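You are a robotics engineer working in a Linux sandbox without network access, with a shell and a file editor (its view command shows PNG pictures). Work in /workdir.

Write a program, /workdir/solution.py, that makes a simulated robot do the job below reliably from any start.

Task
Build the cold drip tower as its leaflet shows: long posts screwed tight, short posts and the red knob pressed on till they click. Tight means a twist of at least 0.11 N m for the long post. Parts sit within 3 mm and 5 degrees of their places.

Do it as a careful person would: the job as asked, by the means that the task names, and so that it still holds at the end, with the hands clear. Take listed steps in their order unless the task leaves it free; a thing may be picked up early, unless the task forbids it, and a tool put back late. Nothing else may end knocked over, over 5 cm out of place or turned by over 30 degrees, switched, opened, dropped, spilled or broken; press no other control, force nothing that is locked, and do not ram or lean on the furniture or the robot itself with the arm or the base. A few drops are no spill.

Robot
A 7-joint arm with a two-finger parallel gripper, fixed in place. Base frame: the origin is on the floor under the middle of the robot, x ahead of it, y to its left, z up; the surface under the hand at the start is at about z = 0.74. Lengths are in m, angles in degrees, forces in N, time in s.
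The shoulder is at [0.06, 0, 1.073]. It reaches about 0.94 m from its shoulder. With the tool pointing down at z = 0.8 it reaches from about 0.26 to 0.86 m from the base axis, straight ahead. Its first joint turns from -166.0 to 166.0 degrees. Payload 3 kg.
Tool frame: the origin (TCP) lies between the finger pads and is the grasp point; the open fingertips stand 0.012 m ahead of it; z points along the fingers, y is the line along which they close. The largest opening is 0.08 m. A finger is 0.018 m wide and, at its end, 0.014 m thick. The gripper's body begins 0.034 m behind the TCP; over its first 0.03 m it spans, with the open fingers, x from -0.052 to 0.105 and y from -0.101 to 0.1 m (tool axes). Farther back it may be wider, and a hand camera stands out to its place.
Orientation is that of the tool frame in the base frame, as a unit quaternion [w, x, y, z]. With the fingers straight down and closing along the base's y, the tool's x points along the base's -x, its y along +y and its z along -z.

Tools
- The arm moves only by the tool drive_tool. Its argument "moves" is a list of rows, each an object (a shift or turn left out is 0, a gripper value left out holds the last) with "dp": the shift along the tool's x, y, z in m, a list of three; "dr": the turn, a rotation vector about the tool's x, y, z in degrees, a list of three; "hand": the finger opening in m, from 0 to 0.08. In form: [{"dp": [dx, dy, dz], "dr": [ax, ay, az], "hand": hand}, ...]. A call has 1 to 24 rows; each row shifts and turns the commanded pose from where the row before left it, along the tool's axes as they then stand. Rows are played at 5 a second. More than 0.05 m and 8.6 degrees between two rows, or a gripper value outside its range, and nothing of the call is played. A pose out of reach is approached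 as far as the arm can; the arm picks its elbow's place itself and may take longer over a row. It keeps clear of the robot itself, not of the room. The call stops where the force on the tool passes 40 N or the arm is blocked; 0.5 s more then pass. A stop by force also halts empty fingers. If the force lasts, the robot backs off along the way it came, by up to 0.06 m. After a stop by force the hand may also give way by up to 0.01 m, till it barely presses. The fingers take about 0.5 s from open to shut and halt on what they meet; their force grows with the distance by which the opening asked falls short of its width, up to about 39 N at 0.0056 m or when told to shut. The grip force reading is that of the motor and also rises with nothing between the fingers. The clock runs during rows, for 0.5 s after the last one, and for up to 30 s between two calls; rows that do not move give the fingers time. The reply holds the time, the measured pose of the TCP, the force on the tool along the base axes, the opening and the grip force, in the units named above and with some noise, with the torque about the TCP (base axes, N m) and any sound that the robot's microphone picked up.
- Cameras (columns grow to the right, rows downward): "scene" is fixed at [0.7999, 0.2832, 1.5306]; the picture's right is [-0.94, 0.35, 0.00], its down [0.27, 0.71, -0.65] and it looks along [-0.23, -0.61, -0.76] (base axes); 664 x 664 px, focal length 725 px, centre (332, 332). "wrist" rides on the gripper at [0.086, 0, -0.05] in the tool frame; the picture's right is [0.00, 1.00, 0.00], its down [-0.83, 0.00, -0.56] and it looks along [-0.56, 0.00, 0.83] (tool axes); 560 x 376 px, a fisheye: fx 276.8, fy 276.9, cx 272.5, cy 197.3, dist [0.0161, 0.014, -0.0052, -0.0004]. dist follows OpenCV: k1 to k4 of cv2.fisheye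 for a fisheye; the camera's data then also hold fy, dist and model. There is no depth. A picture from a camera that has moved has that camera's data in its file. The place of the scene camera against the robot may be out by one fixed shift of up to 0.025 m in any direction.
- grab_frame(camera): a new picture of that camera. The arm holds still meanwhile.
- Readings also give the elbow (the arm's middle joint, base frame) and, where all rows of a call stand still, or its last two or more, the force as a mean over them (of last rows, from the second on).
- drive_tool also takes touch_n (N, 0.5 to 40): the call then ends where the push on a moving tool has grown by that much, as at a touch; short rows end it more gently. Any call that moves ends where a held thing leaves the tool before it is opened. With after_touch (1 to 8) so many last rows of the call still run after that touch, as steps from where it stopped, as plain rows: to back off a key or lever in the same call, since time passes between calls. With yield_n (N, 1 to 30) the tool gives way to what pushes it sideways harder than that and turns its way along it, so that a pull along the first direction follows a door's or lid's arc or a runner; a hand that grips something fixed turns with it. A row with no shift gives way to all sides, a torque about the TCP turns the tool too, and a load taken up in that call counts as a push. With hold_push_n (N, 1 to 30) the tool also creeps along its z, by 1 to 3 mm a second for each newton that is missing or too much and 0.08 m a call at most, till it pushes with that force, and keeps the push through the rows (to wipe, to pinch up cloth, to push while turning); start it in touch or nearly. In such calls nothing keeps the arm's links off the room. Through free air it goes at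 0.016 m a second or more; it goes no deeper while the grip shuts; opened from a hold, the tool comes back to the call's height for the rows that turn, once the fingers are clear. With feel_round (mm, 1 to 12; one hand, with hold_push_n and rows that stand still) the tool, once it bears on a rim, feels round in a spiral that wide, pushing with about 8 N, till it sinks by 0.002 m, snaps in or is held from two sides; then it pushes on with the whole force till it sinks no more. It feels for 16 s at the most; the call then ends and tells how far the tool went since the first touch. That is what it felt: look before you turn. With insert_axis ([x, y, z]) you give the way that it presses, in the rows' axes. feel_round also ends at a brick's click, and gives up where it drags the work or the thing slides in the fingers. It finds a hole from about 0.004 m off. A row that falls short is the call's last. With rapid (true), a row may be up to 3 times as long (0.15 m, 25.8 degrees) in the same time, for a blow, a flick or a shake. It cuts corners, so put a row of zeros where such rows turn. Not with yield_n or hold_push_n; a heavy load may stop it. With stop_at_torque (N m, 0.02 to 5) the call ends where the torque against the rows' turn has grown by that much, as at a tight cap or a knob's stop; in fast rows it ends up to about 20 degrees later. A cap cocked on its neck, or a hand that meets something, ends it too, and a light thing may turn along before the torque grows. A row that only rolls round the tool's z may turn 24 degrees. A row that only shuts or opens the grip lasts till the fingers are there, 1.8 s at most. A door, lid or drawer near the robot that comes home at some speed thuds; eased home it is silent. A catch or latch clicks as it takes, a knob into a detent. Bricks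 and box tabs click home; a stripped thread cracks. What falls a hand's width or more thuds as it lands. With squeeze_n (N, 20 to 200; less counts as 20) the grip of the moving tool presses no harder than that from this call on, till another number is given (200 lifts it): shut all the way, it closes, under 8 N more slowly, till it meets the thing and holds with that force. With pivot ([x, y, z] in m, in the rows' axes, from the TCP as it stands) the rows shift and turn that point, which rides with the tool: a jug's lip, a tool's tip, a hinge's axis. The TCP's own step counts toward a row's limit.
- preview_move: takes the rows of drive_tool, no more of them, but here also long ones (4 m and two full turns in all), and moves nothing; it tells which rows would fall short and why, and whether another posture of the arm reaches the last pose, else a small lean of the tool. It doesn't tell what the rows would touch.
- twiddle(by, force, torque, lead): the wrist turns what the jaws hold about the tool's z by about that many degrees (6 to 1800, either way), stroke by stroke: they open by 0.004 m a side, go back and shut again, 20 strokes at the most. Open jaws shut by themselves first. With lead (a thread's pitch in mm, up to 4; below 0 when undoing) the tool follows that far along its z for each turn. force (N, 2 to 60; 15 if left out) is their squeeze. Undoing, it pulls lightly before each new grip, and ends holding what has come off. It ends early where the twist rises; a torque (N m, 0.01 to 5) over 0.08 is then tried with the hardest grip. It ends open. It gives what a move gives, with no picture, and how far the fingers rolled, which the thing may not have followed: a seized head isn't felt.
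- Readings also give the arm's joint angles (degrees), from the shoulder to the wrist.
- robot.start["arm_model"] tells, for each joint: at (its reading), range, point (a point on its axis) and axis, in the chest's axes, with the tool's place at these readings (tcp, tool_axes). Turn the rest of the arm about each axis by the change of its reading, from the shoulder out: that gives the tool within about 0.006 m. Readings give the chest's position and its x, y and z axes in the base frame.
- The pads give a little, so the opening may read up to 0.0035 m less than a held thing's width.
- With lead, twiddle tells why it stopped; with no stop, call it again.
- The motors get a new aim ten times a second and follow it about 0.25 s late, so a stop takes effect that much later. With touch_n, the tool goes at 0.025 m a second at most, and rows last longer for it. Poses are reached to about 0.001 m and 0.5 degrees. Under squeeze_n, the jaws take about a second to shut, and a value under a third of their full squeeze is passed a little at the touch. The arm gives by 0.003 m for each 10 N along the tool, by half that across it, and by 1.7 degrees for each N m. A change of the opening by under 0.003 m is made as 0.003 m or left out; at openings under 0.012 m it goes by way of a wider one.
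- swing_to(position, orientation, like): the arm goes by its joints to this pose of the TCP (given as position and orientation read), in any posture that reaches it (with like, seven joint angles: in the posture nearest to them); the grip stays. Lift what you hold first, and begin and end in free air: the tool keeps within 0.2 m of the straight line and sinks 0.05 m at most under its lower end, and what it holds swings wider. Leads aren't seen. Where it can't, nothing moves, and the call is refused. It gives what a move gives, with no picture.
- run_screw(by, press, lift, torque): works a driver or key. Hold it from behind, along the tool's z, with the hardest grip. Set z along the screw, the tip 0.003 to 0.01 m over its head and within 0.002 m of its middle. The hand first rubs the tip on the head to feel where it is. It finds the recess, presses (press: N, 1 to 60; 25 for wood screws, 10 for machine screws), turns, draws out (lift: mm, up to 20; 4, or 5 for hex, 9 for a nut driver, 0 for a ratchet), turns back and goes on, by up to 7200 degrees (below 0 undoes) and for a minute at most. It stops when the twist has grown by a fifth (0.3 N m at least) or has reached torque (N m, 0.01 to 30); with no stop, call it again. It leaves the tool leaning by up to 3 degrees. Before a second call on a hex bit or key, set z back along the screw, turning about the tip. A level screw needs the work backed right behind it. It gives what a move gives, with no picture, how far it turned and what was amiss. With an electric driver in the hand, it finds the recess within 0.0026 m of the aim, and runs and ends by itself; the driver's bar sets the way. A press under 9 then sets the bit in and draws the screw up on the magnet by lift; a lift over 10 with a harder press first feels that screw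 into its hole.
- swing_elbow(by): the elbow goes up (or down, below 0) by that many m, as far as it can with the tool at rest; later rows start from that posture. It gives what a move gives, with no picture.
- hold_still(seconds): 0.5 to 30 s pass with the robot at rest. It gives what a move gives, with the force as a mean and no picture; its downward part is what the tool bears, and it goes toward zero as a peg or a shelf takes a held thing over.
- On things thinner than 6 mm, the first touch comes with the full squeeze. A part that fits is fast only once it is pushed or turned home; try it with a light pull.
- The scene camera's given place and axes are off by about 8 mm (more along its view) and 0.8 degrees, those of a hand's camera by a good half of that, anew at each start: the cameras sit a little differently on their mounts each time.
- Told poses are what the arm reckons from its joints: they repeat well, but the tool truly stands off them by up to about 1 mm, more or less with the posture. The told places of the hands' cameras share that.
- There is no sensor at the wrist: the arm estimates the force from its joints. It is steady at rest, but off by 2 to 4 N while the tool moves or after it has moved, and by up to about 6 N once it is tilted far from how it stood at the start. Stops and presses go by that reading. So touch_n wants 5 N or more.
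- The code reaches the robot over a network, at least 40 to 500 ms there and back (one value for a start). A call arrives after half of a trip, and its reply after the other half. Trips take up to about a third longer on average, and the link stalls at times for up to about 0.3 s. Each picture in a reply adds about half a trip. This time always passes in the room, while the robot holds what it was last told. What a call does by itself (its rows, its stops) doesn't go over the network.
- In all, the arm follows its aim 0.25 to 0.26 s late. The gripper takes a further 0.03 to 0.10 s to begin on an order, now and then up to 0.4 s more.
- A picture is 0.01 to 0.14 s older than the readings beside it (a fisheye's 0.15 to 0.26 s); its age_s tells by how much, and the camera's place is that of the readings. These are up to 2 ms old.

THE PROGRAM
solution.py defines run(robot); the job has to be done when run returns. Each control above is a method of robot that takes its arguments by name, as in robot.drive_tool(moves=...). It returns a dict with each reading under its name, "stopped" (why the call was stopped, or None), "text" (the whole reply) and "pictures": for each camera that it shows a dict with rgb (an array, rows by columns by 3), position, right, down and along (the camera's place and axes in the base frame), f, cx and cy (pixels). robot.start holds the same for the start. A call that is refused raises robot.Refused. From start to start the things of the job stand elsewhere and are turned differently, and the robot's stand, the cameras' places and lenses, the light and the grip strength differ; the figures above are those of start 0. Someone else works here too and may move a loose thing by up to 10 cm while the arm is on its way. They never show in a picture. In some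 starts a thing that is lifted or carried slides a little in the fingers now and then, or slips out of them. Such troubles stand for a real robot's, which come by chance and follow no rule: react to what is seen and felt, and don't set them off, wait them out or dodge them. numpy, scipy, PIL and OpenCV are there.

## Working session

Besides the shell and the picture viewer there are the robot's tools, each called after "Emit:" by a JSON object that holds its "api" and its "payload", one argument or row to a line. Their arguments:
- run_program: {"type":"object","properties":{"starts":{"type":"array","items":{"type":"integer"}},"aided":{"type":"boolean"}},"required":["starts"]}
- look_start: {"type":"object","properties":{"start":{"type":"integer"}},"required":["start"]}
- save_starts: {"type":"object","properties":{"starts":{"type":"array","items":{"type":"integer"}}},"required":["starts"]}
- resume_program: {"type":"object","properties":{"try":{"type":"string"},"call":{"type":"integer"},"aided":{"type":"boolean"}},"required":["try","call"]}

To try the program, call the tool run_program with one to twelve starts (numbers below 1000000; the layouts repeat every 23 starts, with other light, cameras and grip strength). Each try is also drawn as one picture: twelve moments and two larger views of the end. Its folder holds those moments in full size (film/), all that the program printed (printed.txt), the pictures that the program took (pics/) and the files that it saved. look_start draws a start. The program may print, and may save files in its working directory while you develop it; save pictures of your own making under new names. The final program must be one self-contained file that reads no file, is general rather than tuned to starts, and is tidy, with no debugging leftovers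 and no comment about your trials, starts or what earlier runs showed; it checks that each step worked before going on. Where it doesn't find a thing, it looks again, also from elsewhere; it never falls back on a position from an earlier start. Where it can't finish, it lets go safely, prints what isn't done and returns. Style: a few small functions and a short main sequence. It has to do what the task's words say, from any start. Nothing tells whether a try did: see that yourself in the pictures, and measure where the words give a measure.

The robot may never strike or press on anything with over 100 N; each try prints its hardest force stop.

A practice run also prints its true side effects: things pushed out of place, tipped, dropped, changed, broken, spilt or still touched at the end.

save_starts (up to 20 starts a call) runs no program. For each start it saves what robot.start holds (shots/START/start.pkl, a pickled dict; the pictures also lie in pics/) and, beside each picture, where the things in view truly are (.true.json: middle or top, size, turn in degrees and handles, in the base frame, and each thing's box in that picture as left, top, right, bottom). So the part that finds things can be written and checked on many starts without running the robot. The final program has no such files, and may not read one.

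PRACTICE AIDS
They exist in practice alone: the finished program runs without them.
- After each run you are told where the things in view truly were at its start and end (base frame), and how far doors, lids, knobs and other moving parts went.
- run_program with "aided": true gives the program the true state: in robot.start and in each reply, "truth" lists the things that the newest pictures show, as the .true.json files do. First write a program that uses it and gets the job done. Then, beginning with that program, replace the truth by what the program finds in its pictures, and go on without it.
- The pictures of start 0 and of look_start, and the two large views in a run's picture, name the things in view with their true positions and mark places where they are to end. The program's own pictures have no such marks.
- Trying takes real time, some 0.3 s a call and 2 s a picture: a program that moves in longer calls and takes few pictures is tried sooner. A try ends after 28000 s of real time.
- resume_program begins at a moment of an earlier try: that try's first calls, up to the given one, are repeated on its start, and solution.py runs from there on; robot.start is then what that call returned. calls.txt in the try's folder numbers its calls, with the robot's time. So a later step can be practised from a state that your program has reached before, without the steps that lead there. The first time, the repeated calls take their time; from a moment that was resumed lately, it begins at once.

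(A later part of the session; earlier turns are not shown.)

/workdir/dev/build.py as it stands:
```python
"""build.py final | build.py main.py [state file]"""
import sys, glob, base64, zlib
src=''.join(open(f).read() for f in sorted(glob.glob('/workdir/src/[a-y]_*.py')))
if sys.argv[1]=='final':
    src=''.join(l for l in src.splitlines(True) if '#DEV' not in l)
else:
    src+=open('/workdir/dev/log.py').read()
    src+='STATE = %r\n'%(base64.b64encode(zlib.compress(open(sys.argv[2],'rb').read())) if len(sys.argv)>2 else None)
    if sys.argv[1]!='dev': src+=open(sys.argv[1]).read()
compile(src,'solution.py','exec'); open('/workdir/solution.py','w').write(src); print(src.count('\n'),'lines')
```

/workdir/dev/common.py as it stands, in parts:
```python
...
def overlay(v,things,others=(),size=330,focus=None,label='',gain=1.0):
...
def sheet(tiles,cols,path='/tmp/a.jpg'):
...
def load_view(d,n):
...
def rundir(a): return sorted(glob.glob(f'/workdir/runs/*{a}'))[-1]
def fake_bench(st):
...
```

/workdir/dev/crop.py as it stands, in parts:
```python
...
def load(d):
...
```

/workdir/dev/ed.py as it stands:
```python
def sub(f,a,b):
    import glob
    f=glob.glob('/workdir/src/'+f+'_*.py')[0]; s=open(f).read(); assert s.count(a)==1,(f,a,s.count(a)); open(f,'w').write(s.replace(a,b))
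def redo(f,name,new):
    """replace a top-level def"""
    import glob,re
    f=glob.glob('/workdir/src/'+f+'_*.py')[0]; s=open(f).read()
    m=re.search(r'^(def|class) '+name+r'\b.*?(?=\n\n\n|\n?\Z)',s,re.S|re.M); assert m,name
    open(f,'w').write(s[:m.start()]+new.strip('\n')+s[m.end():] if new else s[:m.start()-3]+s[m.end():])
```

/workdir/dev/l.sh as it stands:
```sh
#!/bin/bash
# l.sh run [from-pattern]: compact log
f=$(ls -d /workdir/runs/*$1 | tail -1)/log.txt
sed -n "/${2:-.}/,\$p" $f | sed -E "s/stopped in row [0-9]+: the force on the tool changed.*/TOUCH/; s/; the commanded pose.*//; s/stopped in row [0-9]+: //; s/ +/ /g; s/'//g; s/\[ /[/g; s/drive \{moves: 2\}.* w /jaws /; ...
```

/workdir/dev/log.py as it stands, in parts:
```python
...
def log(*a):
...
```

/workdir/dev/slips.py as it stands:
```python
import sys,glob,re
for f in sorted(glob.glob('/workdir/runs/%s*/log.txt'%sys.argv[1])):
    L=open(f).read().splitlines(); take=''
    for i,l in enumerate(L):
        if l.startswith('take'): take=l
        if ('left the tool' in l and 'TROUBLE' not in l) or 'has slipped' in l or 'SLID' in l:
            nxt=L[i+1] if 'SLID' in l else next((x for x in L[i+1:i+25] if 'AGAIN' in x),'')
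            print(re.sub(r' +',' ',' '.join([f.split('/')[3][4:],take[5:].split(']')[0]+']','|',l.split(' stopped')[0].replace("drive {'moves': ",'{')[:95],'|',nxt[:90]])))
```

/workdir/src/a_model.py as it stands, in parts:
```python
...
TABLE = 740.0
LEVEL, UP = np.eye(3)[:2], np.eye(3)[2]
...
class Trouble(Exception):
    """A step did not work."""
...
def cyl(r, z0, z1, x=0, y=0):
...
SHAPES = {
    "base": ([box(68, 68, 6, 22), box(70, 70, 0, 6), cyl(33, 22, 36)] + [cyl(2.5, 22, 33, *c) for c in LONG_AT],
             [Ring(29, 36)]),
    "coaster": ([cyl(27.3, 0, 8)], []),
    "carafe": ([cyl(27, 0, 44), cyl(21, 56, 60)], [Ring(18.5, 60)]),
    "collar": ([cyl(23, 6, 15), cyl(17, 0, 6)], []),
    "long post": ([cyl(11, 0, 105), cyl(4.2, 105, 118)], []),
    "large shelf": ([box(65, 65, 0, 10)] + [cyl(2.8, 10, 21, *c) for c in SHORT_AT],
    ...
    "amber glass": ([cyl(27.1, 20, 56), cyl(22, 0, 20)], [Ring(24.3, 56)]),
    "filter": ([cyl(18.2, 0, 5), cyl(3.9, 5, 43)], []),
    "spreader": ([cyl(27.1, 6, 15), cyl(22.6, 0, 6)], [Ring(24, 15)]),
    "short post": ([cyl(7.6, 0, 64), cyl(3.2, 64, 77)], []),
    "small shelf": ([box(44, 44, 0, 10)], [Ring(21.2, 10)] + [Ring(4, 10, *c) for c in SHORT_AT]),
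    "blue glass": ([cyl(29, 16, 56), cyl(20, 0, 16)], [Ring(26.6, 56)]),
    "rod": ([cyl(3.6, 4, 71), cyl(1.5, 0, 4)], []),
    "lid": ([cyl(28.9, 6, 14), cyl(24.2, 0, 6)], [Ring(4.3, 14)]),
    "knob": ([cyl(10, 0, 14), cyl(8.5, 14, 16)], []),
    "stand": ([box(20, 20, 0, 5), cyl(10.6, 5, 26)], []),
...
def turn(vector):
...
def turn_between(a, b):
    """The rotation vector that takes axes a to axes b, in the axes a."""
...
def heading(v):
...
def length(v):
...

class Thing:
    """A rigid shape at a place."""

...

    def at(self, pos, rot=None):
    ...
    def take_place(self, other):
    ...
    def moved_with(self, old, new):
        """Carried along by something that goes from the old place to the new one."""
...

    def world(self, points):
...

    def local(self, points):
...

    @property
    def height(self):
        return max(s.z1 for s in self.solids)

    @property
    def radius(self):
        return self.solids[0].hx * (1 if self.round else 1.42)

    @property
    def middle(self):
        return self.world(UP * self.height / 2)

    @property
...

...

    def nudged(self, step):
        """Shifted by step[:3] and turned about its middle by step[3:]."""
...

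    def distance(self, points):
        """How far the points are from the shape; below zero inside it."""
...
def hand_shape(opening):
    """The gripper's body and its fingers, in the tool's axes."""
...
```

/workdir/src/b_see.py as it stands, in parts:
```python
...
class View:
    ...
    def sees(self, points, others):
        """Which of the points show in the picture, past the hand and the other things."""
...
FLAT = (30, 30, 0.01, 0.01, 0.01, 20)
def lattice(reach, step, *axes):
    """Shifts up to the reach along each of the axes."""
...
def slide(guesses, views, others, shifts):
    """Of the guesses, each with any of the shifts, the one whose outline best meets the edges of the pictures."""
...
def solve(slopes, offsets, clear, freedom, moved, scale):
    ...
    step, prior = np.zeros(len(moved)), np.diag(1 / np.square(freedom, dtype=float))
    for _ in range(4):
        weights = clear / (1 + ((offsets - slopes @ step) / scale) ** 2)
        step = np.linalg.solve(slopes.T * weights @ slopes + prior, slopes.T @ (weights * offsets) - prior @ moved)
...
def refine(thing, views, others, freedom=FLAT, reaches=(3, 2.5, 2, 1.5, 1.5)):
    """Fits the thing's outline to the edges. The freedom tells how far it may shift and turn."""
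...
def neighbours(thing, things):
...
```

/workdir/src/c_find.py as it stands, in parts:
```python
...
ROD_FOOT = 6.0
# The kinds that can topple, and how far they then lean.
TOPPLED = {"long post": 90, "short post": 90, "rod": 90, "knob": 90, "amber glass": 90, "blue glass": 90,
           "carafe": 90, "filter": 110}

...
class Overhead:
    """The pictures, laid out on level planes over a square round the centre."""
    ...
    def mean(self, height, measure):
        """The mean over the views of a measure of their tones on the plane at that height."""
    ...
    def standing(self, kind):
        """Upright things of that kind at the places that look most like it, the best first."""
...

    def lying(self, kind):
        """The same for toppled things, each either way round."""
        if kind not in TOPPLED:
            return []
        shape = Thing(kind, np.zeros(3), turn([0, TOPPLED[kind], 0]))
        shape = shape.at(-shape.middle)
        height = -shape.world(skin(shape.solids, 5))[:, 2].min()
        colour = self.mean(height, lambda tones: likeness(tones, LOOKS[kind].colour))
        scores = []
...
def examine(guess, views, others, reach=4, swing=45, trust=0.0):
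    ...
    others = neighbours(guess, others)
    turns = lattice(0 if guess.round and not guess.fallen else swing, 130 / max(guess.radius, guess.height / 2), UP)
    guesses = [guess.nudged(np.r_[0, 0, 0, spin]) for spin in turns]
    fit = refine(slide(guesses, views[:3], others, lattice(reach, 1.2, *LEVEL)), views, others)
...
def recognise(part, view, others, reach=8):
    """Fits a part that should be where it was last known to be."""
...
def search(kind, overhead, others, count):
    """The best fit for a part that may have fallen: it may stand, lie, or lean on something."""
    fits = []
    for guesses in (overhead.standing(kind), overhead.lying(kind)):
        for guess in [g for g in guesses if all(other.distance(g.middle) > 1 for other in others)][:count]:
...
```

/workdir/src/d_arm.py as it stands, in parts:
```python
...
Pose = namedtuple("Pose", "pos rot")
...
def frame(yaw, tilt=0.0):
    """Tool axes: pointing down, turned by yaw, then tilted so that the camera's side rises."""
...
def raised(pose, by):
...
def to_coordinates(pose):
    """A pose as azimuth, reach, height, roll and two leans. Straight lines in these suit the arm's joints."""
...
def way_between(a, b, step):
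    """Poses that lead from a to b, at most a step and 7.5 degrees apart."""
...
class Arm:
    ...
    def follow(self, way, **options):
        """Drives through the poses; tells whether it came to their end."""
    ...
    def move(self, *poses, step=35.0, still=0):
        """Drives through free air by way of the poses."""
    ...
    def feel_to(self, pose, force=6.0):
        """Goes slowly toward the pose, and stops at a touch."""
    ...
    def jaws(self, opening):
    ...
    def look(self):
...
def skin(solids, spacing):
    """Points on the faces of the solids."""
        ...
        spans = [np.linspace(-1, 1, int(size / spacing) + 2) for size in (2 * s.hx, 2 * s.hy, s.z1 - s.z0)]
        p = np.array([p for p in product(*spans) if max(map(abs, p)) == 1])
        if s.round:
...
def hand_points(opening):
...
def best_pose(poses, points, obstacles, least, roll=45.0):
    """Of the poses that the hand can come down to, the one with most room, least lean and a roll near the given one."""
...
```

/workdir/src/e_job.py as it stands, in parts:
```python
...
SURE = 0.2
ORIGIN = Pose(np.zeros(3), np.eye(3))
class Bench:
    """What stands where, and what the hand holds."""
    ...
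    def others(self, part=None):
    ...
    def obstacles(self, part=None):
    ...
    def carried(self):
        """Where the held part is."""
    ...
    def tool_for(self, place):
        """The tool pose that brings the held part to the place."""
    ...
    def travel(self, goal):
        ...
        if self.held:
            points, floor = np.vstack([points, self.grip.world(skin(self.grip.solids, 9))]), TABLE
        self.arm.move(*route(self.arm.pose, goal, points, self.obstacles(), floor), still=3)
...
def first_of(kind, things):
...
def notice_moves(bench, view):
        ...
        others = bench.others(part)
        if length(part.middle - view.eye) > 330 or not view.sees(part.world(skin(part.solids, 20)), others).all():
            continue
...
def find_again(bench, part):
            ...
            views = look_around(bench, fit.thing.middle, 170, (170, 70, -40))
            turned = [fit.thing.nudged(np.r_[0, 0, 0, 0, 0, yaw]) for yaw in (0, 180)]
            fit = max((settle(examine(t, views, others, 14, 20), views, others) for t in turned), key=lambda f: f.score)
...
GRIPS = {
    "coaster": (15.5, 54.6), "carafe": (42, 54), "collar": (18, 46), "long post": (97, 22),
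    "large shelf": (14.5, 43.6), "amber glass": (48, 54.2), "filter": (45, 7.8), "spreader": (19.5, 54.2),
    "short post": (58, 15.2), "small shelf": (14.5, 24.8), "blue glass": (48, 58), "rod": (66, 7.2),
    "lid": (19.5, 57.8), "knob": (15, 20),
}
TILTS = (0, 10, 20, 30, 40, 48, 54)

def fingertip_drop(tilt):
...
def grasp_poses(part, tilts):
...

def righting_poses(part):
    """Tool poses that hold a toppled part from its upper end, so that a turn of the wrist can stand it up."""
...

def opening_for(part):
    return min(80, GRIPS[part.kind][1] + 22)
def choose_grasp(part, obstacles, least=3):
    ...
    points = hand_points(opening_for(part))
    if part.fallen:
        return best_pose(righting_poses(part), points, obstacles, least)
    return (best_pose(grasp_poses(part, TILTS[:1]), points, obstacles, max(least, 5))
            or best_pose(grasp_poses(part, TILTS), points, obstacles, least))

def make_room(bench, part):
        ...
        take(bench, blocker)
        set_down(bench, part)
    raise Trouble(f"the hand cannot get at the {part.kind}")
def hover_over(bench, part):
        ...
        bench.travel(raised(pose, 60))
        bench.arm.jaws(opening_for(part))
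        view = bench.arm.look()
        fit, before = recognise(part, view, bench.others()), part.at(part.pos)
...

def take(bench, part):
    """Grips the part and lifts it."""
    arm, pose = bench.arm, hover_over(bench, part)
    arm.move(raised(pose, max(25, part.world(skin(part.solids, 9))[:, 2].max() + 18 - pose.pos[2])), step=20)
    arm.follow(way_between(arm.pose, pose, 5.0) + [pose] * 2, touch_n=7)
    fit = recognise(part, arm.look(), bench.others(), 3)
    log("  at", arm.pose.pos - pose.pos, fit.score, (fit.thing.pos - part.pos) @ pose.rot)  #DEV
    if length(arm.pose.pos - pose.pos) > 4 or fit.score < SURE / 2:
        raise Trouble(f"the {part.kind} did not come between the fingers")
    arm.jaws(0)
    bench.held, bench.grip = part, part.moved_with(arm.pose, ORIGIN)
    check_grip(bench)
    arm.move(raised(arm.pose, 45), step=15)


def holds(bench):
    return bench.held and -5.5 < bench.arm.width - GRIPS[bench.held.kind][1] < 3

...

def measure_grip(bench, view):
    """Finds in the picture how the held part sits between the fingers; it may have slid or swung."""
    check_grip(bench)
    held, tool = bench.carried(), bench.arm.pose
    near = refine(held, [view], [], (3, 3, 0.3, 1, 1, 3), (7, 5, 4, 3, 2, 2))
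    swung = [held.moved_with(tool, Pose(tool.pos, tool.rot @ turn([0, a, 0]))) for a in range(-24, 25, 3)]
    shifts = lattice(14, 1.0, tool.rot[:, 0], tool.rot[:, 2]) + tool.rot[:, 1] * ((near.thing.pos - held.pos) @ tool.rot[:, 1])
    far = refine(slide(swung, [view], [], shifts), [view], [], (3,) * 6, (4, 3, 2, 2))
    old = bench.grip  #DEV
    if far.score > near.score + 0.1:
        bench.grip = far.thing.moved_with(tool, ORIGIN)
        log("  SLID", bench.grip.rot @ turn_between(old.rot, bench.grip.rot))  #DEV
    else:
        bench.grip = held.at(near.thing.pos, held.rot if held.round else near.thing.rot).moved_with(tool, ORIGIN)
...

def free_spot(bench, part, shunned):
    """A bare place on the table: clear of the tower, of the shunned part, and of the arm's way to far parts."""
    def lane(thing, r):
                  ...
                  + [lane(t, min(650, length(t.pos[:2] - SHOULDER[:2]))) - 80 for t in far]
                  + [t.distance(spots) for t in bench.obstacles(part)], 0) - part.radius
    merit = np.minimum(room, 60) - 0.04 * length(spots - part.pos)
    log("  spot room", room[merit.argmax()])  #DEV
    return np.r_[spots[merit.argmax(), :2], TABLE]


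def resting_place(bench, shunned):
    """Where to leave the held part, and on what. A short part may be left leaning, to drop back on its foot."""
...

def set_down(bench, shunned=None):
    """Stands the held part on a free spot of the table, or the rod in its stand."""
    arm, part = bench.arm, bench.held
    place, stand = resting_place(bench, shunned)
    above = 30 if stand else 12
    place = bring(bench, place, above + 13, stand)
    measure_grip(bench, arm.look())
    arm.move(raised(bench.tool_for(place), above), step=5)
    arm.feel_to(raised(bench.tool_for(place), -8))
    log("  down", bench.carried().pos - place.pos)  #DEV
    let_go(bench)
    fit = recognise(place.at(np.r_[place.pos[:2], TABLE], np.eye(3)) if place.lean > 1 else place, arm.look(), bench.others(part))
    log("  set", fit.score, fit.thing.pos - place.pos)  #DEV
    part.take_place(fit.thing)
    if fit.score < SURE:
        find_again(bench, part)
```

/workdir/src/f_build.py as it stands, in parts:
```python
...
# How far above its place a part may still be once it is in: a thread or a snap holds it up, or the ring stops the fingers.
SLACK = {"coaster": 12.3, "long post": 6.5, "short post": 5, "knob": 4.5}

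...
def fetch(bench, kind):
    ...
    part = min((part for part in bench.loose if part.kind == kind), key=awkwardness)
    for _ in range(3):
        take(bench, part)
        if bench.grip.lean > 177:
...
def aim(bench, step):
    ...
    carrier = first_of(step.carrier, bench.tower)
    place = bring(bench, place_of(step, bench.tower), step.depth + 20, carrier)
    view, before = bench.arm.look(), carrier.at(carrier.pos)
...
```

View /tmp/a.jpg

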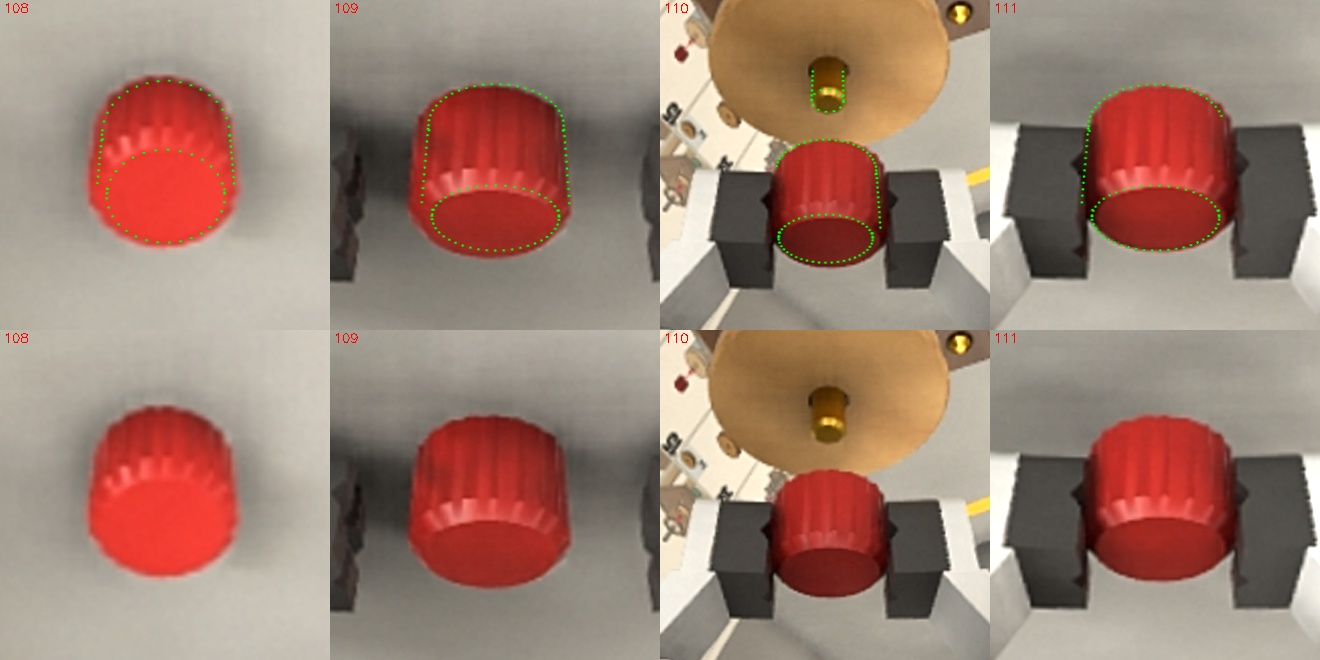

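```bash
cd /workdir && cat > dev/fitdims.py <<'EOF'
from common import *
import re
def groups(kind,runs):
    out=[]
    for d in sorted(glob.glob('/workdir/runs/%s*'%runs)):
        L=open(d+'/log.txt').read()
        for m in list(re.finditer(r'take '+kind+r' .*\n(?:    #.*\n)*    view (\d+)\n  seen.*\n(?:    #.*\n)*    view (\d+)\n  at.*\n    #',L))[:2]:
            vs=[load_view(d,int(i)) for i in m.groups()]; T=vs[1].loose+vs[1].tower
            p=min((t for t in T if t.kind==kind),key=lambda t:length(t.pos-vs[1].hand.pos)); out.append((p,vs,neighbours(p,T)))
    return out
makers={'knob':(lambda a:[cyl(a[0],0,14),cyl(a[1],14,a[2])],[10.8,9,16]),
 'rod':(lambda a:[cyl(a[0],4,a[1]),cyl(1.5,0,4)],[3.6,71]),
 'short post':(lambda a:[cyl(a[0],0,a[1]),cyl(a[2],a[1],a[3])],[7.6,64,3.2,77]),
 'long post':(lambda a:[cyl(a[0],0,a[1]),cyl(a[2],a[1],a[3])],[11,105,4.2,118]),
 'filter':(lambda a:[cyl(a[0],0,a[1]),cyl(a[2],a[1],a[3])],[18.2,5,3.9,43])}
for kind,(mk,a) in makers.items():
    G=groups(kind,'018')[:8]; a=np.array(a,float)
    def sc(a):
        SHAPES[kind]=(mk(a),[]); return np.mean([refine(Thing(kind,p.pos),vs,O,FLAT,(4,3,2,1.5)).score for p,vs,O in G])
    best=s0=sc(a)
    for step in (.4,.4,.2,.1):
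        for i in range(len(a)):
            for sg in (1,-1):
                b=a.copy(); b[i]+=sg*step; s=sc(b)
                if s>best: best,a=s,b
    print(kind,len(G),a,round(s0,2),round(best,2))
EOF
python dev/fitdims.py; python - <<'EOF'
import glob,collections,numpy as np
S=collections.defaultdict(list)
for f in glob.glob('/workdir/runs/018*/log.txt'):
    for l in open(f):
        if l.startswith('take'): k=l[5:].split(' [')[0]
        w=l.split()
        if w[0]=='grip': S[k].append((round(float(w[2])-float(w[1]),2),float(w[-1])))
for k in S: print(k,len(S[k]),np.median(S[k],0),sorted(S[k])[-3:])
EOF
```

```text
knob 8 [10.9  9.  16.1] 0.65 0.67
rod 4 [ 3.7 71.5] 0.65 0.68
short post 8 [ 7.7 64.3  3.2 76.5] 0.71 0.74
long post 8 [ 10.8 105.3   4.2 117.4] 0.57 0.6
filter 6 [18.5  4.8  4.  41.9] 0.61 0.67
knob 44 [0.155 2.315] [(0.32, 3.39), (0.32, 3.82), (0.36, 4.03)]
coaster 11 [0.01 0.52] [(0.02, 0.73), (0.02, 0.82), (0.02, 0.91)]
carafe 7 [0.02 2.25] [(0.02, 20.35), (0.03, 0.64), (0.07, 2.25)]
collar 6 [0.    0.465] [(0.0, 0.64), (0.01, 0.35), (0.4, 7.37)]
long post 29 [0.01 0.48] [(0.04, 0.89), (0.04, 1.04), (0.05, 0.1)]
large shelf 5 [0.   0.02] [(0.0, 0.02), (0.0, 0.03), (0.0, 0.05)]
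amber glass 6 [0.    0.105] [(0.0, 0.09), (0.0, 0.12), (0.0, 0.12)]
filter 6 [0.06 1.42] [(0.06, 1.68), (0.07, 1.77), (0.09, 1.48)]
spreader 5 [0.01 0.47] [(0.01, 0.43), (0.02, 0.67), (0.02, 0.69)]
short post 16 [0.005 0.735] [(0.05, 2.2), (0.06, 4.71), (0.07, 5.77)]
small shelf 7 [0.   0.07] [(0.01, 0.02), (0.01, 0.41), (0.4, 6.1)]
blue glass 6 [0.   0.22] [(0.0, 0.28), (0.03, 1.29), (0.04, 7.76)]
rod 4 [0.01  3.715] [(0.0, 2.4), (0.02, 4.89), (0.09, 4.14)]
lid 6 [0.   0.66] [(0.0, 0.19), (0.03, 1.6), (0.18, 0.48)]
```

```bash
cd /workdir && python dev/slips.py 018 | grep -v knob; grep -E "AGAIN|CLOSER" runs/018_start12/log.txt | head -6; grep -B4 -m1 "AGAIN" runs/018_start12/log.txt | tr '\n' ' '; grep -B4 -m1 CLOSER runs/018_start2/log.txt| tr '\n' ' '; echo; dev/l.sh 018_start5 "take coaster" | head -c 2400; grep -h "passed its" runs/018*/log.txt | cut -c 1-110
```

```text
start1 collar [ 31.4 676.5 758. 0. 0. -0. ] | SLID [ 0.4 -0. 0. ] | grip 0.35 0.75 [ 0.1 -0.1 7.2] 7.37
start1 spreader [ 53. 625.2 759.5 45. 0. -0. ] | #235 t724 {4} [436.8 498.2 803.6] F [-0.7, -0.3, -0.5] w 0.0 | AGAIN spreader [0.61, 0.04] (array([430.6, 498.9, 747.5]), 0)
start12 blue glass [ 38.4 816.3 788. 149.6 -8.6 -5. ] | #35 t99 {4} [699.3 505. 832. ] F [-1.4, -0.6, -0.4] w 0.0 | AGAIN blue glass [0.18, 0.03, 0.0, 0.0, 0.0] (array([734. , 553.4, 769. ]), 90)
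start2 long post [ 5.5 754.3 837. 45. 0. -0. ] | TROUBLE the long post has slipped from the fingers | AGAIN long post [0.51, 0.01] (array([836.3, 267.7, 750.8]), 90)
start20 lid [ -3.4 874.4 759.5 199.3 -38.4 12.3] | SLID [-0.3 -0.2 -0.2] | grip 0.62 0.8 [1.2 0.1 0.6] 0.48
start5 short post [ 10.2 555.1 798. 45. 0. -0. ] | TROUBLE the short post has slipped from the fingers | AGAIN short post [0.66, 0.37] (array([515.1, 60.1, 778.5]), 0)
start5 small shelf [ 45.5 721.6 754.5 44.5 0. -0. ] | SLID [ 0.1 0.1 -0.1] | grip 0.21 0.61 [0.1 0.5 5.8] 6.1
  AGAIN blue glass [0.18, 0.03, 0.0, 0.0, 0.0] (array([734. , 553.4, 769. ]), 90)
  CLOSER 0.2 [733.1 560.6 769. ] 90
  AGAIN blue glass [0.26, 0.04, 0.0, 0.0, 0.0] (array([730.5, 549.8, 773.5]), 22)
  CLOSER 0.18 [743.6 553.2 773.5] 22
  AGAIN blue glass [0.24, 0.06, 0.0, 0.0, 0.0] (array([744.3, 541.7, 769. ]), 90)
  CLOSER 0.14 [750.4 550.8 769. ] 90
    view 14     view 15     #46 t123 swing {'by': 0.3} [713.2 512.1 935.2] F [-1.3, 0.1, -0.1] w 79.7       view 16   AGAIN blue glass [0.18, 0.03, 0.0, 0.0, 0.0] (array([734. , 553.4, 769. ]), 90)     view 32     view 33   AGAIN long post [0.51, 0.01] (array([836.3, 267.7, 750.8]), 90)     view 34   CLOSER 0.56 [836.4 267.7 750.8] 90 
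take coaster [45.5 861. 756.9 162.8 -28.9 -8.5] 28.18| #63 jaws 76.6 | view 22| seen 0.64 [-1.3 -0.3 0 ]| #66 {touch_n: 7} [661.5 613.5 756.5] F [0.9, -1.2, -1.7] w 76.6 | view 23| at [-0.5 -0.5 -0.4] 0.56 [0.1 0.3 0.1]| #68 jaws 53.3 | spot room 64.45| bring [43.4 744.1 756.7 104.8 -8.1 -28.9] 18.29| view 24| grip 0.69 0.68 [0 1.2 -0.1] 0.24| #75 {touch_n: 6.0} [601.1 513.3 756.8] F [3.4, -2.0, 0.1] w 53.3 TOUCH| down [0.1 0.7 0.2]| #76 jaws 66.2 | view 25| set 0.71 [0.3 0.6 0 ]| take coaster [43.4 745.7 755.5 75. 0. 0 ] 36.23| #81 jaws 76.3 | view 26| seen 0.63 [-0.5 -0.1 0 ]| #84 {touch_n: 7} [601.2 513. 755. ] F [1.1, -0.5, 0.6] w 76.3 | view 27| at [0.1 0.5 -0.5] 0.53 [-1.5 -0.2 0 ]| #86 jaws 52.8 | bring [19.8 628.3 777.2 49.2 0. -0.1] 61.57| view 28| grip 0.67 0.69 [0.3 0.1 -0.8] 0.73| tower 0.62 [0.4 0.5] 0.08| #91 {touch_n: 6} [652.6 213. 789.4] F [0.1, -1.9, 0.7] w 52.8 TOUCH| down [0.8 -0.2 13. ]| #92 {touch_n: 8} [652.7 213.1 789.4] F [0.3, -1.3, 0.8] w 52.8 TOUCH| down [0.9 -0.1 13. ]| FELT| #93 {hold_push_n: 8, feel_round: 3} [652.5 212.8 789.4] F [0.3, -2.9, 1.3] w 52.8 the force on the tool passed its limit at 40 N (the readings are from after the stop)| down [0.7 -0.5 13. ]| TROUBLE the coaster does not go into its place| spot room 64.45| bring [43.4 745.7 754.4 60.2 0 -0.1] 15.86| view 29| grip 0.66 0.66 [-0.1 0.3 -0.2] 0.13| #98 {touch_n: 6.0} [601.6 513.1 755.3] F [1.3, -1.1, 0.7] w 53.0 TOUCH| down [-0.1 0.3 1.1]| #99 jaws 67.0 | view 30| set 0.6 [3.9 1.3 0 ]| view 31| view 32| view 33| TOWER AGAIN 0.56 [-0.8 -0.8 0 ]
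== STATE call 111 coaster real 235| take coaster [43.3 748.7 755.5 60. 0. 0 ] 17.53| #113 jaws 76.8 | view 34| seen 0.57 [0.1 0.5 0 ]| #116 {touch_n: 7} [605.2 514. 755.3] F [1.6, -2.0, 0.0] w 76.8 | view 35| at [0 0.1 -0.2] 0.5 [-0.8 0.3 0. ]| #118 jaws 52.8 | bring [19.8 627.4 777.3 48.8 0.1 0. ] 62.8| view 36| grip 0.67 0.68 [1. 0.3 -0.7] 0.43| tower 0.61 [0.3 0.1] 0.02| #123 {touch_n: 6} [651.5 213.5 789.1] F [0.6, -1.2, 0.7] w 52.8 TOUCH| down [0.2 0.5 12.5]| #124 {touch_n: 8} [651.4 213.4 789.2] F [1.5, -1.3, 0.7] w 52.8 TOUCH| down [0. 0.4 12.6]| FELT| #125 {hold_push_n: 8, feel_round: 3} [651. 213.8 789.1] F [0.2, -1.9, 0.9] w 52.8 the force on the tool passed its limit at 40 N (the readings are from after the stop)| down [-0.3 0.7 12.5]| TROUBLE the coaster does not go into its place| spot room 64.45| bring [43.5 7    #93 t226 drive {'moves': 5, 'hold_push_n': 8, 'feel_round': 3} [652.5 212.8 789.4] F [0.3, -2.9, 1.3] w 52
    #125 t308 drive {'moves': 5, 'hold_push_n': 8, 'feel_round': 3} [651.  213.8 789.1] F [0.2, -1.9, 0.9] w 5
```

```bash
cd /workdir && cat > /tmp/q.py <<'EOF'
import sys; sys.path.insert(0,'/workdir/dev')
from common import *
tiles=[]
d=rundir('018_start12')
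for i in (14,15,17,18):
    v=load_view(d,i); tiles.append(overlay(v,[],[],300,focus=Thing('x',[732,552,735],None,[cyl(45,0,70)]),label=str(i),gain=1.2))
sheet(tiles,4,'/tmp/b.jpg')
d=rundir('018_start2'); tiles=[]
for i in (31,34):
    v=load_view(d,i); tiles.append(overlay(v,[],[],600,label=str(i)))
cv2.imwrite('/tmp/a.jpg',np.vstack([cv2.imread('/tmp/b.jpg'),np.hstack(tiles)]))
EOF
python /tmp/q.py; dev/l.sh 018_start2 | grep -m1 slipped | cut -c1-700; grep -n -A14 "^# 16[2-6] " runs/018_start2/full.txt | grep -E "# |time_s|^[0-9]+-position|grip_w|stopped|heard" | cut -d- -f2- | tr '\n' ' '
```

```text
== STATE call 93 long post real 184| take long post [5.5 754.3 837. 45. 0. 0 ] 19.07| #95 jaws 43.9 | view 28| seen 0.53 [0.2 0.3 0 ]| #98 {touch_n: 7} [811.6 71.9 838.2] F [-0.2, -1.5, 2.4] w 43.9 | view 29| at [0.5 -0.1 1.2] 0.52 [-0.9 0.2 0. ]| #100 jaws 22.0 | bring [22.3 762.4 860.3 38.5 -0.1 -0.3] 40.54| view 30| TROUBLE the long post has slipped from the fingers| #104 jaws 33.8 | #107 jaws 79.9 | view 31| view 32| view 33| AGAIN long post [0.51, 0.01] (array([836.3, 267.7, 750.8]), 90)| view 34| CLOSER 0.56 [836.4 267.7 750.8] 90
1580:# 162 drive_tool {'moves': 14, 'touch_n': 6}   time_s: 454.5 position: [0.7154, 0.1536, 0.8619] grip_width: 0.0212 stopped in row 10: the force on the tool changed by as much as was asked; the commanded pose now lies on the row's line, as far along as the tool got 1594:# 163 twiddle {'by': 1440, 'force': 15, 'torque': 0.16, 'lead': 1.0}   time_s: 522.9 position: [0.715, 0.1533, 0.8593] grip_width: 0.0342 1610:# 164 drive_tool {'moves': 2}   time_s: 523.9 position: [0.7149, 0.1533, 0.8593] grip_width: 0.0342 1624:# 165 drive_tool {'moves': 4}   time_s: 525.4 position: [0.7151, 0.1534, 0.8836] grip_width: 0.0342 1637:# 166 drive_tool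 {'moves': 5}   time_s: 527.0 position: [0.7147, 0.1533, 0.9192] grip_width: 0.0342 # 168 drive_tool {'moves': 2}  
```

View /tmp/a.jpg

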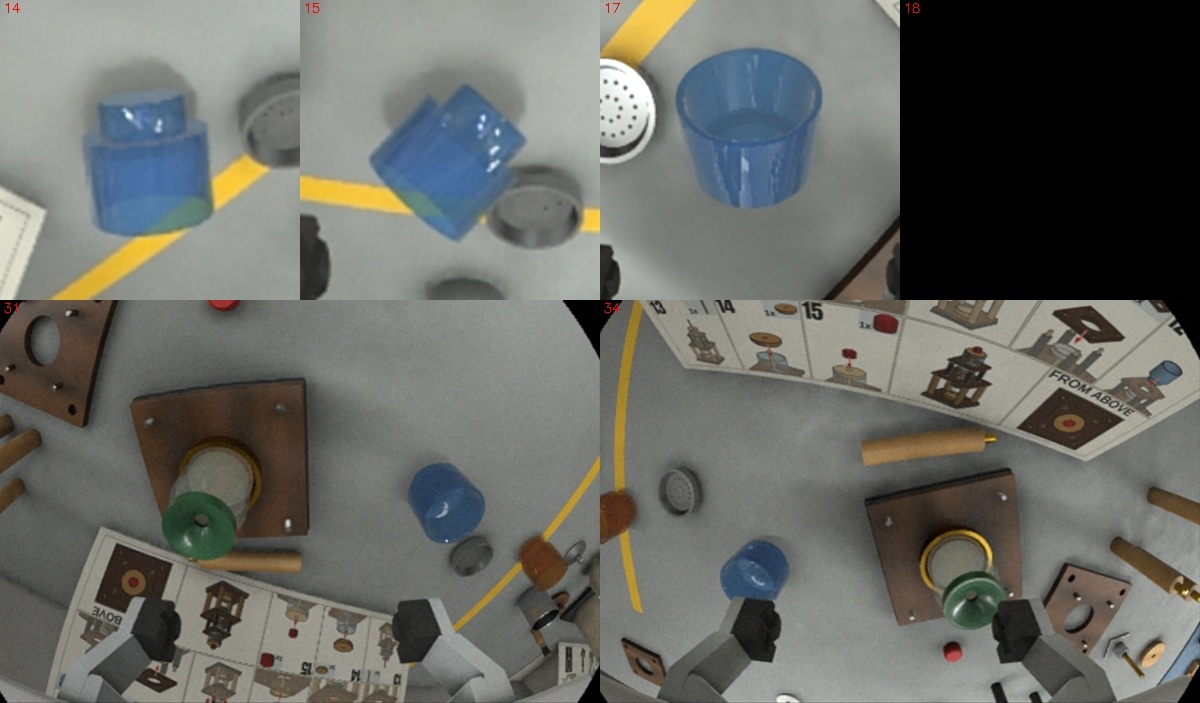

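```bash
cd /workdir && python - <<'EOF'
import sys; sys.path.insert(0,'dev')
from ed import *
sub('a','[cyl(10, 0, 14), cyl(8.5, 14, 16)]','[cyl(10.9, 0, 14), cyl(9, 14, 16.1)]')
sub('a','cyl(3.6, 4, 71)','cyl(3.7, 4, 71.5)')
sub('a','[cyl(7.6, 0, 64), cyl(3.2, 64, 77)]','[cyl(7.7, 0, 64.2), cyl(3.2, 64.2, 76.5)]')
sub('a','[cyl(11, 0, 105), cyl(4.2, 105, 118)]','[cyl(10.9, 0, 105.2), cyl(4.2, 105.2, 117.4)]')
sub('a','[cyl(18.2, 0, 5), cyl(3.9, 5, 43)]','[cyl(18.5, 0, 4.8), cyl(4, 4.8, 42)]')
sub('c','''TOPPLED = {"long post": 90, "short post": 90, "rod": 90, "knob": 90, "amber glass": 90, "blue glass": 90,
           "carafe": 90, "filter": 110}''','''TOPPLED = {"long post": [90], "short post": [90], "rod": [90], "knob": [90], "amber glass": [76, 90],
           "blue glass": [61, 90], "carafe": [90], "filter": [111]}''')
sub('c','''    def lying(self, kind):
        """The same for toppled things, each either way round."""
        if kind not in TOPPLED:
            return []
        shape = Thing(kind, np.zeros(3), turn([0, TOPPLED[kind], 0]))
        shape = shape.at(-shape.middle)
        height = -shape.world(skin(shape.solids, 5))[:, 2].min()
''','''    def lying(self, kind, lean):
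        """The same for toppled things, each either way round."""
        shape = Thing(kind, np.zeros(3), turn([0, lean, 0]))
        shape = shape.at(-shape.middle)
        height = -shape.bottom
''')
sub('c',"for guesses in (overhead.standing(kind), overhead.lying(kind)):","for guesses in [overhead.standing(kind)] + [overhead.lying(kind, lean) for lean in TOPPLED.get(kind, [])]:")
sub('a','''    def nudged(self, step):''','''    @property
    def points(self):
        return self.world(skin(self.solids, 9))

    @property
    def bottom(self):
        return self.points[:, 2].min()

    def spun(self, angle):
        return self.nudged(np.r_[0, 0, 0, 0, 0, angle])

    def nudged(self, step):''')
import re
s=open('src/d_arm.py').read(); m=re.search(r'def skin.*?\n\n\n',s,re.S); open('src/d_arm.py','w').write(s.replace(m.group(0),''))
sub('a','class Thing:',m.group(0)+'class Thing:')
sub('a',"p = np.array([p for p in product(*spans) if max(map(abs, p)) == 1])","p = np.stack(np.meshgrid(*spans, indexing=\"ij\"), -1).reshape(-1, 3)\n        p = p[abs(p).max(1) == 1]")
sub('c','''    turns = lattice(0 if guess.round and not guess.fallen else swing, 130 / max(guess.radius, guess.height / 2), UP)
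    guesses = [guess.nudged(np.r_[0, 0, 0, spin]) for spin in turns]''','''    turns = lattice(0 if guess.round and not guess.fallen else swing, 130 / max(guess.radius, guess.height / 2), 1)
    guesses = [guess.spun(angle) for angle in turns]''')
sub('e',"self.grip.world(skin(self.grip.solids, 9))","self.grip.points")
sub('e',"view.sees(part.world(skin(part.solids, 20)), others)","view.sees(part.points + UP, others)")
sub('e',"turned = [fit.thing.nudged(np.r_[0, 0, 0, 0, 0, yaw]) for yaw in (0, 180)]","turned = fit.thing, fit.thing.spun(180)")
sub('e','"coaster": (15.5, 54.6)','"coaster": (15.8, 54)')
sub('e','"knob": (15, 20)','"knob": (15, 21)')
sub('f','"coaster": 12.3','"coaster": 13.8')
redo('e','righting_poses','''
def lying_grasps(part, skews):
    """Tool poses that hold a toppled part. Gripped askew, it turns into line as the fingers shut."""
    fingers, yaw = skin(hand_shape(opening_for(part))[2:], 30), heading(part.rot[:, 2])
    spots = part.world(np.outer([5 + 0.75 * GRIPS[part.kind][0]] + LOWER_GRIPS.get(part.kind, []), UP))
    poses, floor = [], max(TABLE, part.bottom) + 0.3
    for spot, flip, tilt, roll, skew in product(spots, (0, 180), (-16, 0, 16, 30, 46, 54), (0, -12, 12, -30, 30), skews):
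        sideways = turn(turn(UP * (yaw + skew))[:, 0] * roll)
        rot = sideways @ frame(yaw + skew + flip, tilt)
        lift = max(3, (floor - spot[2] - (fingers @ rot[2]).min()) / sideways[2, 2])
        if lift < fingertip_drop(tilt) - 2.5:
            poses.append(Pose(spot + lift * sideways[:, 2], rot))
    return poses


def lined_up(part, pose):
    """Where the part is once the fingers have shut on it in that pose."""
    if not part.fallen:
        return part.at(part.pos)
    skew = (heading(pose.rot[:, 1]) - heading(part.rot[:, 2])) % 180 - 90
    return part.moved_with(pose, Pose(pose.pos, turn(UP * skew) @ pose.rot))


def lean_left(grip):
    """How far a part in that grip still leans when the hand has turned as far as the table lets it."""
    tilt, height = heading([-grip.rot[2, 2], grip.rot[0, 2]]), grip.local(ORIGIN.pos)[2]
    return np.clip(tilt, -20 - 0.42 * height, min(76, 48 + 0.6 * height)) - tilt


def can_stand(grip):
    return abs(lean_left(grip)) < min(30, 60 * grip.radius / grip.height)
''')
sub('e','TILTS = (0,','LOWER_GRIPS = {"long post": [45, 14], "short post": [16], "rod": [20]}\nTILTS = (0,')
sub('e','''    if part.fallen:
        return best_pose(righting_poses(part), points, obstacles, least)
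    return (best_pose(grasp_poses(part, TILTS[:1]), points, obstacles, max(least, 5))
            or best_pose(grasp_poses(part, TILTS), points, obstacles, least))''','''    if not part.fallen:
        return (best_pose(grasp_poses(part, TILTS[:1]), points, obstacles, max(least, 5))
                or best_pose(grasp_poses(part, TILTS), points, obstacles, least))
    pose = best_pose([p for p in lying_grasps(part, [0]) if can_stand(part.moved_with(p, ORIGIN))], points, obstacles, least)
    for skew in (0, 15, 30, 42):
        poses = [] if pose else lying_grasps(part, {-skew, skew})
        poses = [p for p in poses if all(o.distance(lined_up(part, p).points).min() > -3 for o in obstacles)]
        pose = pose or best_pose(poses, hand_points(opening_for(part, skew)), obstacles, least)
    return pose''')
redo('e','opening_for','''
def opening_for(part, skew=0.0):
    return min(80, GRIPS[part.kind][1] + (14 + 0.6 * skew if part.fallen else 22))
''')
redo('e','take','''
def take(bench, part):
    """Grips the part, measures how it sits between the fingers, and lifts it."""
    arm, pose = bench.arm, hover_over(bench, part)
    arm.move(raised(pose, max(25, part.points[:, 2].max() + 18 - pose.pos[2])), step=20)
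    arm.follow(way_between(arm.pose, pose, 5.0) + [pose] * 2, touch_n=7)
    fit = recognise(part, arm.look(), bench.others(), 3)
    log("  at", arm.pose.pos - pose.pos, fit.score, (fit.thing.pos - part.pos) @ pose.rot)  #DEV
    if length(arm.pose.pos - pose.pos) > 4 or fit.score < SURE / 2:
        raise Trouble(f"the {part.kind} did not come between the fingers")
    arm.jaws(0)
    fit = refine(lined_up(part, pose), [arm.look()], [], (1.5, 1.5, 0.05, 0.01, 0.01, 3), (7, 5, 4, 3, 2, 2))
    log("  shut", fit.score, (fit.thing.middle - part.middle) @ pose.rot)  #DEV
    bench.held, bench.grip = part, fit.thing.moved_with(arm.pose, ORIGIN)
    check_grip(bench)
    arm.move(raised(arm.pose, 45), step=15)
''')
sub('e',"        bench.arm.jaws(opening_for(part))\n","        bench.arm.jaws(opening_for(part, length(turn_between(part.rot, lined_up(part, pose).rot))))\n")
redo('e','measure_grip','''
def measure_grip(bench, view):
    """Finds in the picture how the held part now sits between the fingers: it may have slid down, or swung."""
    check_grip(bench)
    held, tool = bench.carried(), bench.arm.pose
    drops = lattice(10, 0.5, UP) - UP * 7
    swung = [held.moved_with(tool, Pose(tool.pos, tool.rot @ turn([0, a, 0]))) for a in range(-24, 25, 2)]
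    guesses = held, slide([held], [view], [], drops), slide(swung, [view], [], lattice(14, 1.0, *tool.rot.T[::2]))
    fits = [refine(guess, [view], [], (0.15, 0.15, 3, 0.01, 0.01, 1), (4, 3, 2, 2)) for guess in guesses]
    best = np.argmax([fit.score - doubt for fit, doubt in zip(fits, (0, 0.03, 0.18))])
    log("  SLID" if best else "  grip", *[f.score for f in fits], fits[best].thing.middle - held.middle)  #DEV
    bench.grip = fits[best].thing.moved_with(tool, ORIGIN)
''')
redo('e','bring','''
def bring(bench, places, above, carrier=None):
    """Carries the held part to above the first of the places that suits the hand; gives that place, turned to suit."""
    for place in places:
        turned = [place.spun(angle) for angle in range(0, 360, 15 if place.round else 90)]
        pose = best_pose([bench.tool_for(p) for p in turned], hand_points(bench.arm.width + 10), bench.obstacles(carrier), 0)
        if pose:
            log("bring", to_coordinates(pose), best_pose.gap)  #DEV
            bench.travel(raised(pose, above))
            return bench.grip.moved_with(ORIGIN, pose)
    raise Trouble(f"the hand cannot bring the {bench.held.kind} to its place")
''')
sub('f',"bring(bench, place_of(step, bench.tower),","bring(bench, [place_of(step, bench.tower)],")
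sub('e','def free_spot(bench','def free_spots(bench')
sub('e','"""A bare place on the table: clear','"""Bare places on the table, the best first: clear')
sub('e','''for t in bench.obstacles(part)], 0) - part.radius
''','''for t in bench.obstacles(part)], 0) - part.radius - 40 * part.fallen
''')
sub('e',"    return np.r_[spots[merit.argmax(), :2], TABLE]","    return spots[np.argsort(-merit)[:200:10]] - UP * 10")
redo('e','resting_place','''
def resting_places(bench, shunned):
    """Places to leave the held part: standing, leaning so that it drops on its foot, or else lying as it did."""
    part, grip = bench.held, bench.grip
    shape = part.at(np.zeros(3), turn(lean_left(grip) * grip.rot[1]) if can_stand(grip) else part.rot)
    return [shape.at(spot - np.r_[shape.middle[:2], shape.bottom]) for spot in free_spots(bench, part, shunned)]
''')
redo('e','set_down','''
def set_down(bench, shunned=None):
    """Puts the held part on a free spot of the table, or the rod in its stand."""
    arm, part = bench.arm, bench.held
    stand = first_of("stand", bench.loose) if part.kind == "rod" and can_stand(bench.grip) else None
    places, above = ([Thing("rod", stand.pos + UP * ROD_FOOT)], 30) if stand else (resting_places(bench, shunned), 12)
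    place = bring(bench, places, above + 13, stand)
    measure_grip(bench, arm.look())
    arm.move(raised(bench.tool_for(place), above), step=5)
    arm.feel_to(raised(bench.tool_for(place), -8))
    log("  down", bench.carried().pos - place.pos)  #DEV
    let_go(bench)
    if 1 < place.lean < 45:
        place = Thing(part.kind, np.r_[place.pos[:2], TABLE])
    fit = recognise(place, arm.look(), bench.others(part))
    log("  set", fit.score, fit.thing.pos - place.pos)  #DEV
    part.take_place(fit.thing)
    if fit.score < SURE:
        find_again(bench, part)
''')
sub('f','''    for _ in range(3):
        take(bench, part)''','''    for _ in range(4):
        take(bench, part)''')
EOF
python dev/build.py dev; cat > /tmp/q.py <<'EOF'
import sys; sys.path.insert(0,'/workdir/dev')
from common import *
b=fake_bench(sorted(glob.glob('/workdir/runs/018_start2/s*.st'))[4]); print(len(b.tower))
p=[t for t in b.loose if t.fallen][0]; t0=time.time()
for least in (3,0,-3):
    g=choose_grasp(p,b.obstacles(p),least); print(least,g and (to_coordinates(g),best_pose.gap,p.local(g.pos),turn_between(p.rot,lined_up(p,g).rot)),time.time()-t0)
for dx in (20,40,60,80,100,130):
    q=p.at(p.pos-dx*p.rot[:,2]); g=choose_grasp(q,b.obstacles(p),3); print(dx,g and (to_coordinates(g),best_pose.gap))
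d=rundir('018_start12'); vs=[load_view(d,i) for i in (14,15,16)]; T=vs[0].loose+vs[0].tower; p=first_of('blue glass',T); t0=time.time()
f=search('blue glass',Overhead(vs,np.r_[p.pos[:2],TABLE],220),[t for t in T if t is not p],6); print(f.score,f.thing.middle,f.thing.lean,time.time()-t0)
EOF
python /tmp/q.py
```

```text
1563 lines
4
3 None 5.706561326980591
0 (array([ 22.17, 819.01, 761.24,  85.12, -11.08, -16.64]), np.float64(0.6934090262220849), array([-10.46,  -2.22,  14.  ]), array([ 0.,  0., -0.])) 6.628026723861694
-3 (array([ 22.17, 819.01, 761.24,  85.12, -11.08, -16.64]), np.float64(0.6934090262220849), array([-10.46,  -2.22,  14.  ]), array([ 0.,  0., -0.])) 7.490973949432373
20 (array([ 23.66, 823.91, 762.24, 126.01, -19.86, -43.74]), np.float64(3.9458740610450778))
40 (array([ 24.96, 821.07, 761.24,  82.4 , -10.27, -17.14]), np.float64(12.576171874906612))
60 (array([ 26.34, 823.28, 759.14,  84.13, -11.94,  -1.22]), np.float64(14.36627745977193))
80 (array([ 25.58, 821.81, 761.24,  88.45, -12.89,  15.3 ]), np.float64(4.826923776043877))
100 (array([ 26.97, 823.79, 761.24,  87.07, -13.25,  14.99]), np.float64(11.314581843808206))
130 (array([ 26.78, 823.48, 761.24,  87.26, -13.2 ,  15.03]), np.float64(10.422559530131942))
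0.4395943823967555 [732.33 552.36 770.93] 60.99918345994123 7.298403978347778
```

```bash
cd /workdir && cat > dev/t8.py <<'EOF'
"""simulated slides on logged views"""
from common import *
import common, collections
common.log=lambda *a:None
R=collections.defaultdict(list)
for d in sorted(glob.glob('/workdir/runs/%s*'%sys.argv[1])):
    for n in range(12,len(glob.glob(d+'/v*.pk'))):
        r=pickle.load(open(f'{d}/v{n:03d}.pk','rb'))
        if not r['held'] or r['width']<3 or len(R[r['held'][0][0]])>=(16 if 'short' in r['held'][0][0] else 7): continue
        v=load_view(d,n); b=Bench.__new__(Bench); b.arm=type('A',(),{})(); b.arm.pose=Pose(*r['tool']); b.arm.width=r['width']; b.held=h=v.held[0]
        h=refine(h,[v],[],(1.5,1.5,.05,.01,.01,3),(7,5,4,3,2,2)).thing; out=[]
        for k in (0,2,5,10):
            b.grip=h.at(h.pos+UP*k+[.2,.2,0]).moved_with(b.arm.pose,ORIGIN); measure_grip(b,v); out.append(length(b.carried().pos-h.pos))
        R[h.kind].append(out)
for k,v in R.items(): print(k,len(v),np.median(v,0),np.sort(v,0)[-2],np.max(v,0))
EOF
python dev/t8.py 018
```

```text
Traceback (most recent call last):
  File "/workdir/dev/t8.py", line 13, in <module>
    b.grip=h.at(h.pos+UP*k+[.2,.2,0]).moved_with(b.arm.pose,ORIGIN); measure_grip(b,v); out.append(length(b.carried().pos-h.pos))
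                                                                     ~~~~~~~~~~~~^^^^^
  File "/workdir/src/e_job.py", line 309, in measure_grip
    check_grip(bench)
    ~~~~~~~~~~^^^^^^^
  File "/workdir/src/e_job.py", line 304, in check_grip
    raise Trouble(f"the {bench.held.kind} has slipped from the fingers")
common.Trouble: the short post has slipped from the fingers
```

```bash
cd /workdir && sed -i "s/^        h=refine/        if not holds(b): print(d,n,r['width']); continue\n        h=refine/" dev/t8.py && python dev/t8.py 018
```

```text
/workdir/runs/018_start5 14 5.5
coaster 7 [0.27 0.26 0.27 0.27] [0.29 0.28 0.29 0.29] [0.37 0.39 0.41 0.37]
carafe 7 [0.31 1.11 0.34 1.14] [0.56 1.32 0.99 7.97] [0.81 1.42 1.16 8.46]
collar 6 [0.07 0.07 0.07 0.07] [0.17 0.17 0.17 0.17] [7.37 7.92 7.37 0.31]
long post 7 [0.25 0.27 0.25 0.25] [0.31 0.31 0.31 0.31] [0.36 0.36 0.35 0.36]
large shelf 5 [0.36 0.36 0.36 0.36] [0.5  0.51 0.5  0.5 ] [0.77 0.78 0.78 0.78]
amber glass 6 [0.24 0.24 0.24 0.23] [0.35 0.35 0.35 0.35] [0.48 0.44 0.49 0.48]
filter 6 [0.18 0.18 0.19 0.19] [0.28 0.28 0.3  0.3 ] [0.47 0.46 0.44 0.48]
spreader 5 [0.51 0.51 0.51 0.51] [0.62 0.62 0.62 0.62] [0.81 0.82 0.81 0.81]
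short post 16 [0.26 0.29 0.28 0.26] [0.53 0.6  0.67 0.67] [4.48 4.48 4.48 4.48]
small shelf 7 [0.18 0.18 0.18 0.18] [2.59 2.54 2.59 2.59] [6.56 6.56 6.56 6.56]
blue glass 6 [0.7  0.71 0.7  0.7 ] [0.9 0.9 0.9 0.9] [1.   1.06 1.24 1.  ]
rod 4 [0.47 0.45 3.55 0.47] [0.48 0.46 3.7  0.48] [0.5  0.66 3.97 0.51]
lid 6 [0.16 0.16 0.16 0.16] [0.29 0.29 0.29 0.29] [0.39 0.39 0.39 0.43]
knob 7 [0.31 0.3  0.31 0.31] [0.55 0.53 3.96 4.17] [3.76 3.84 3.96 4.7 ]
```

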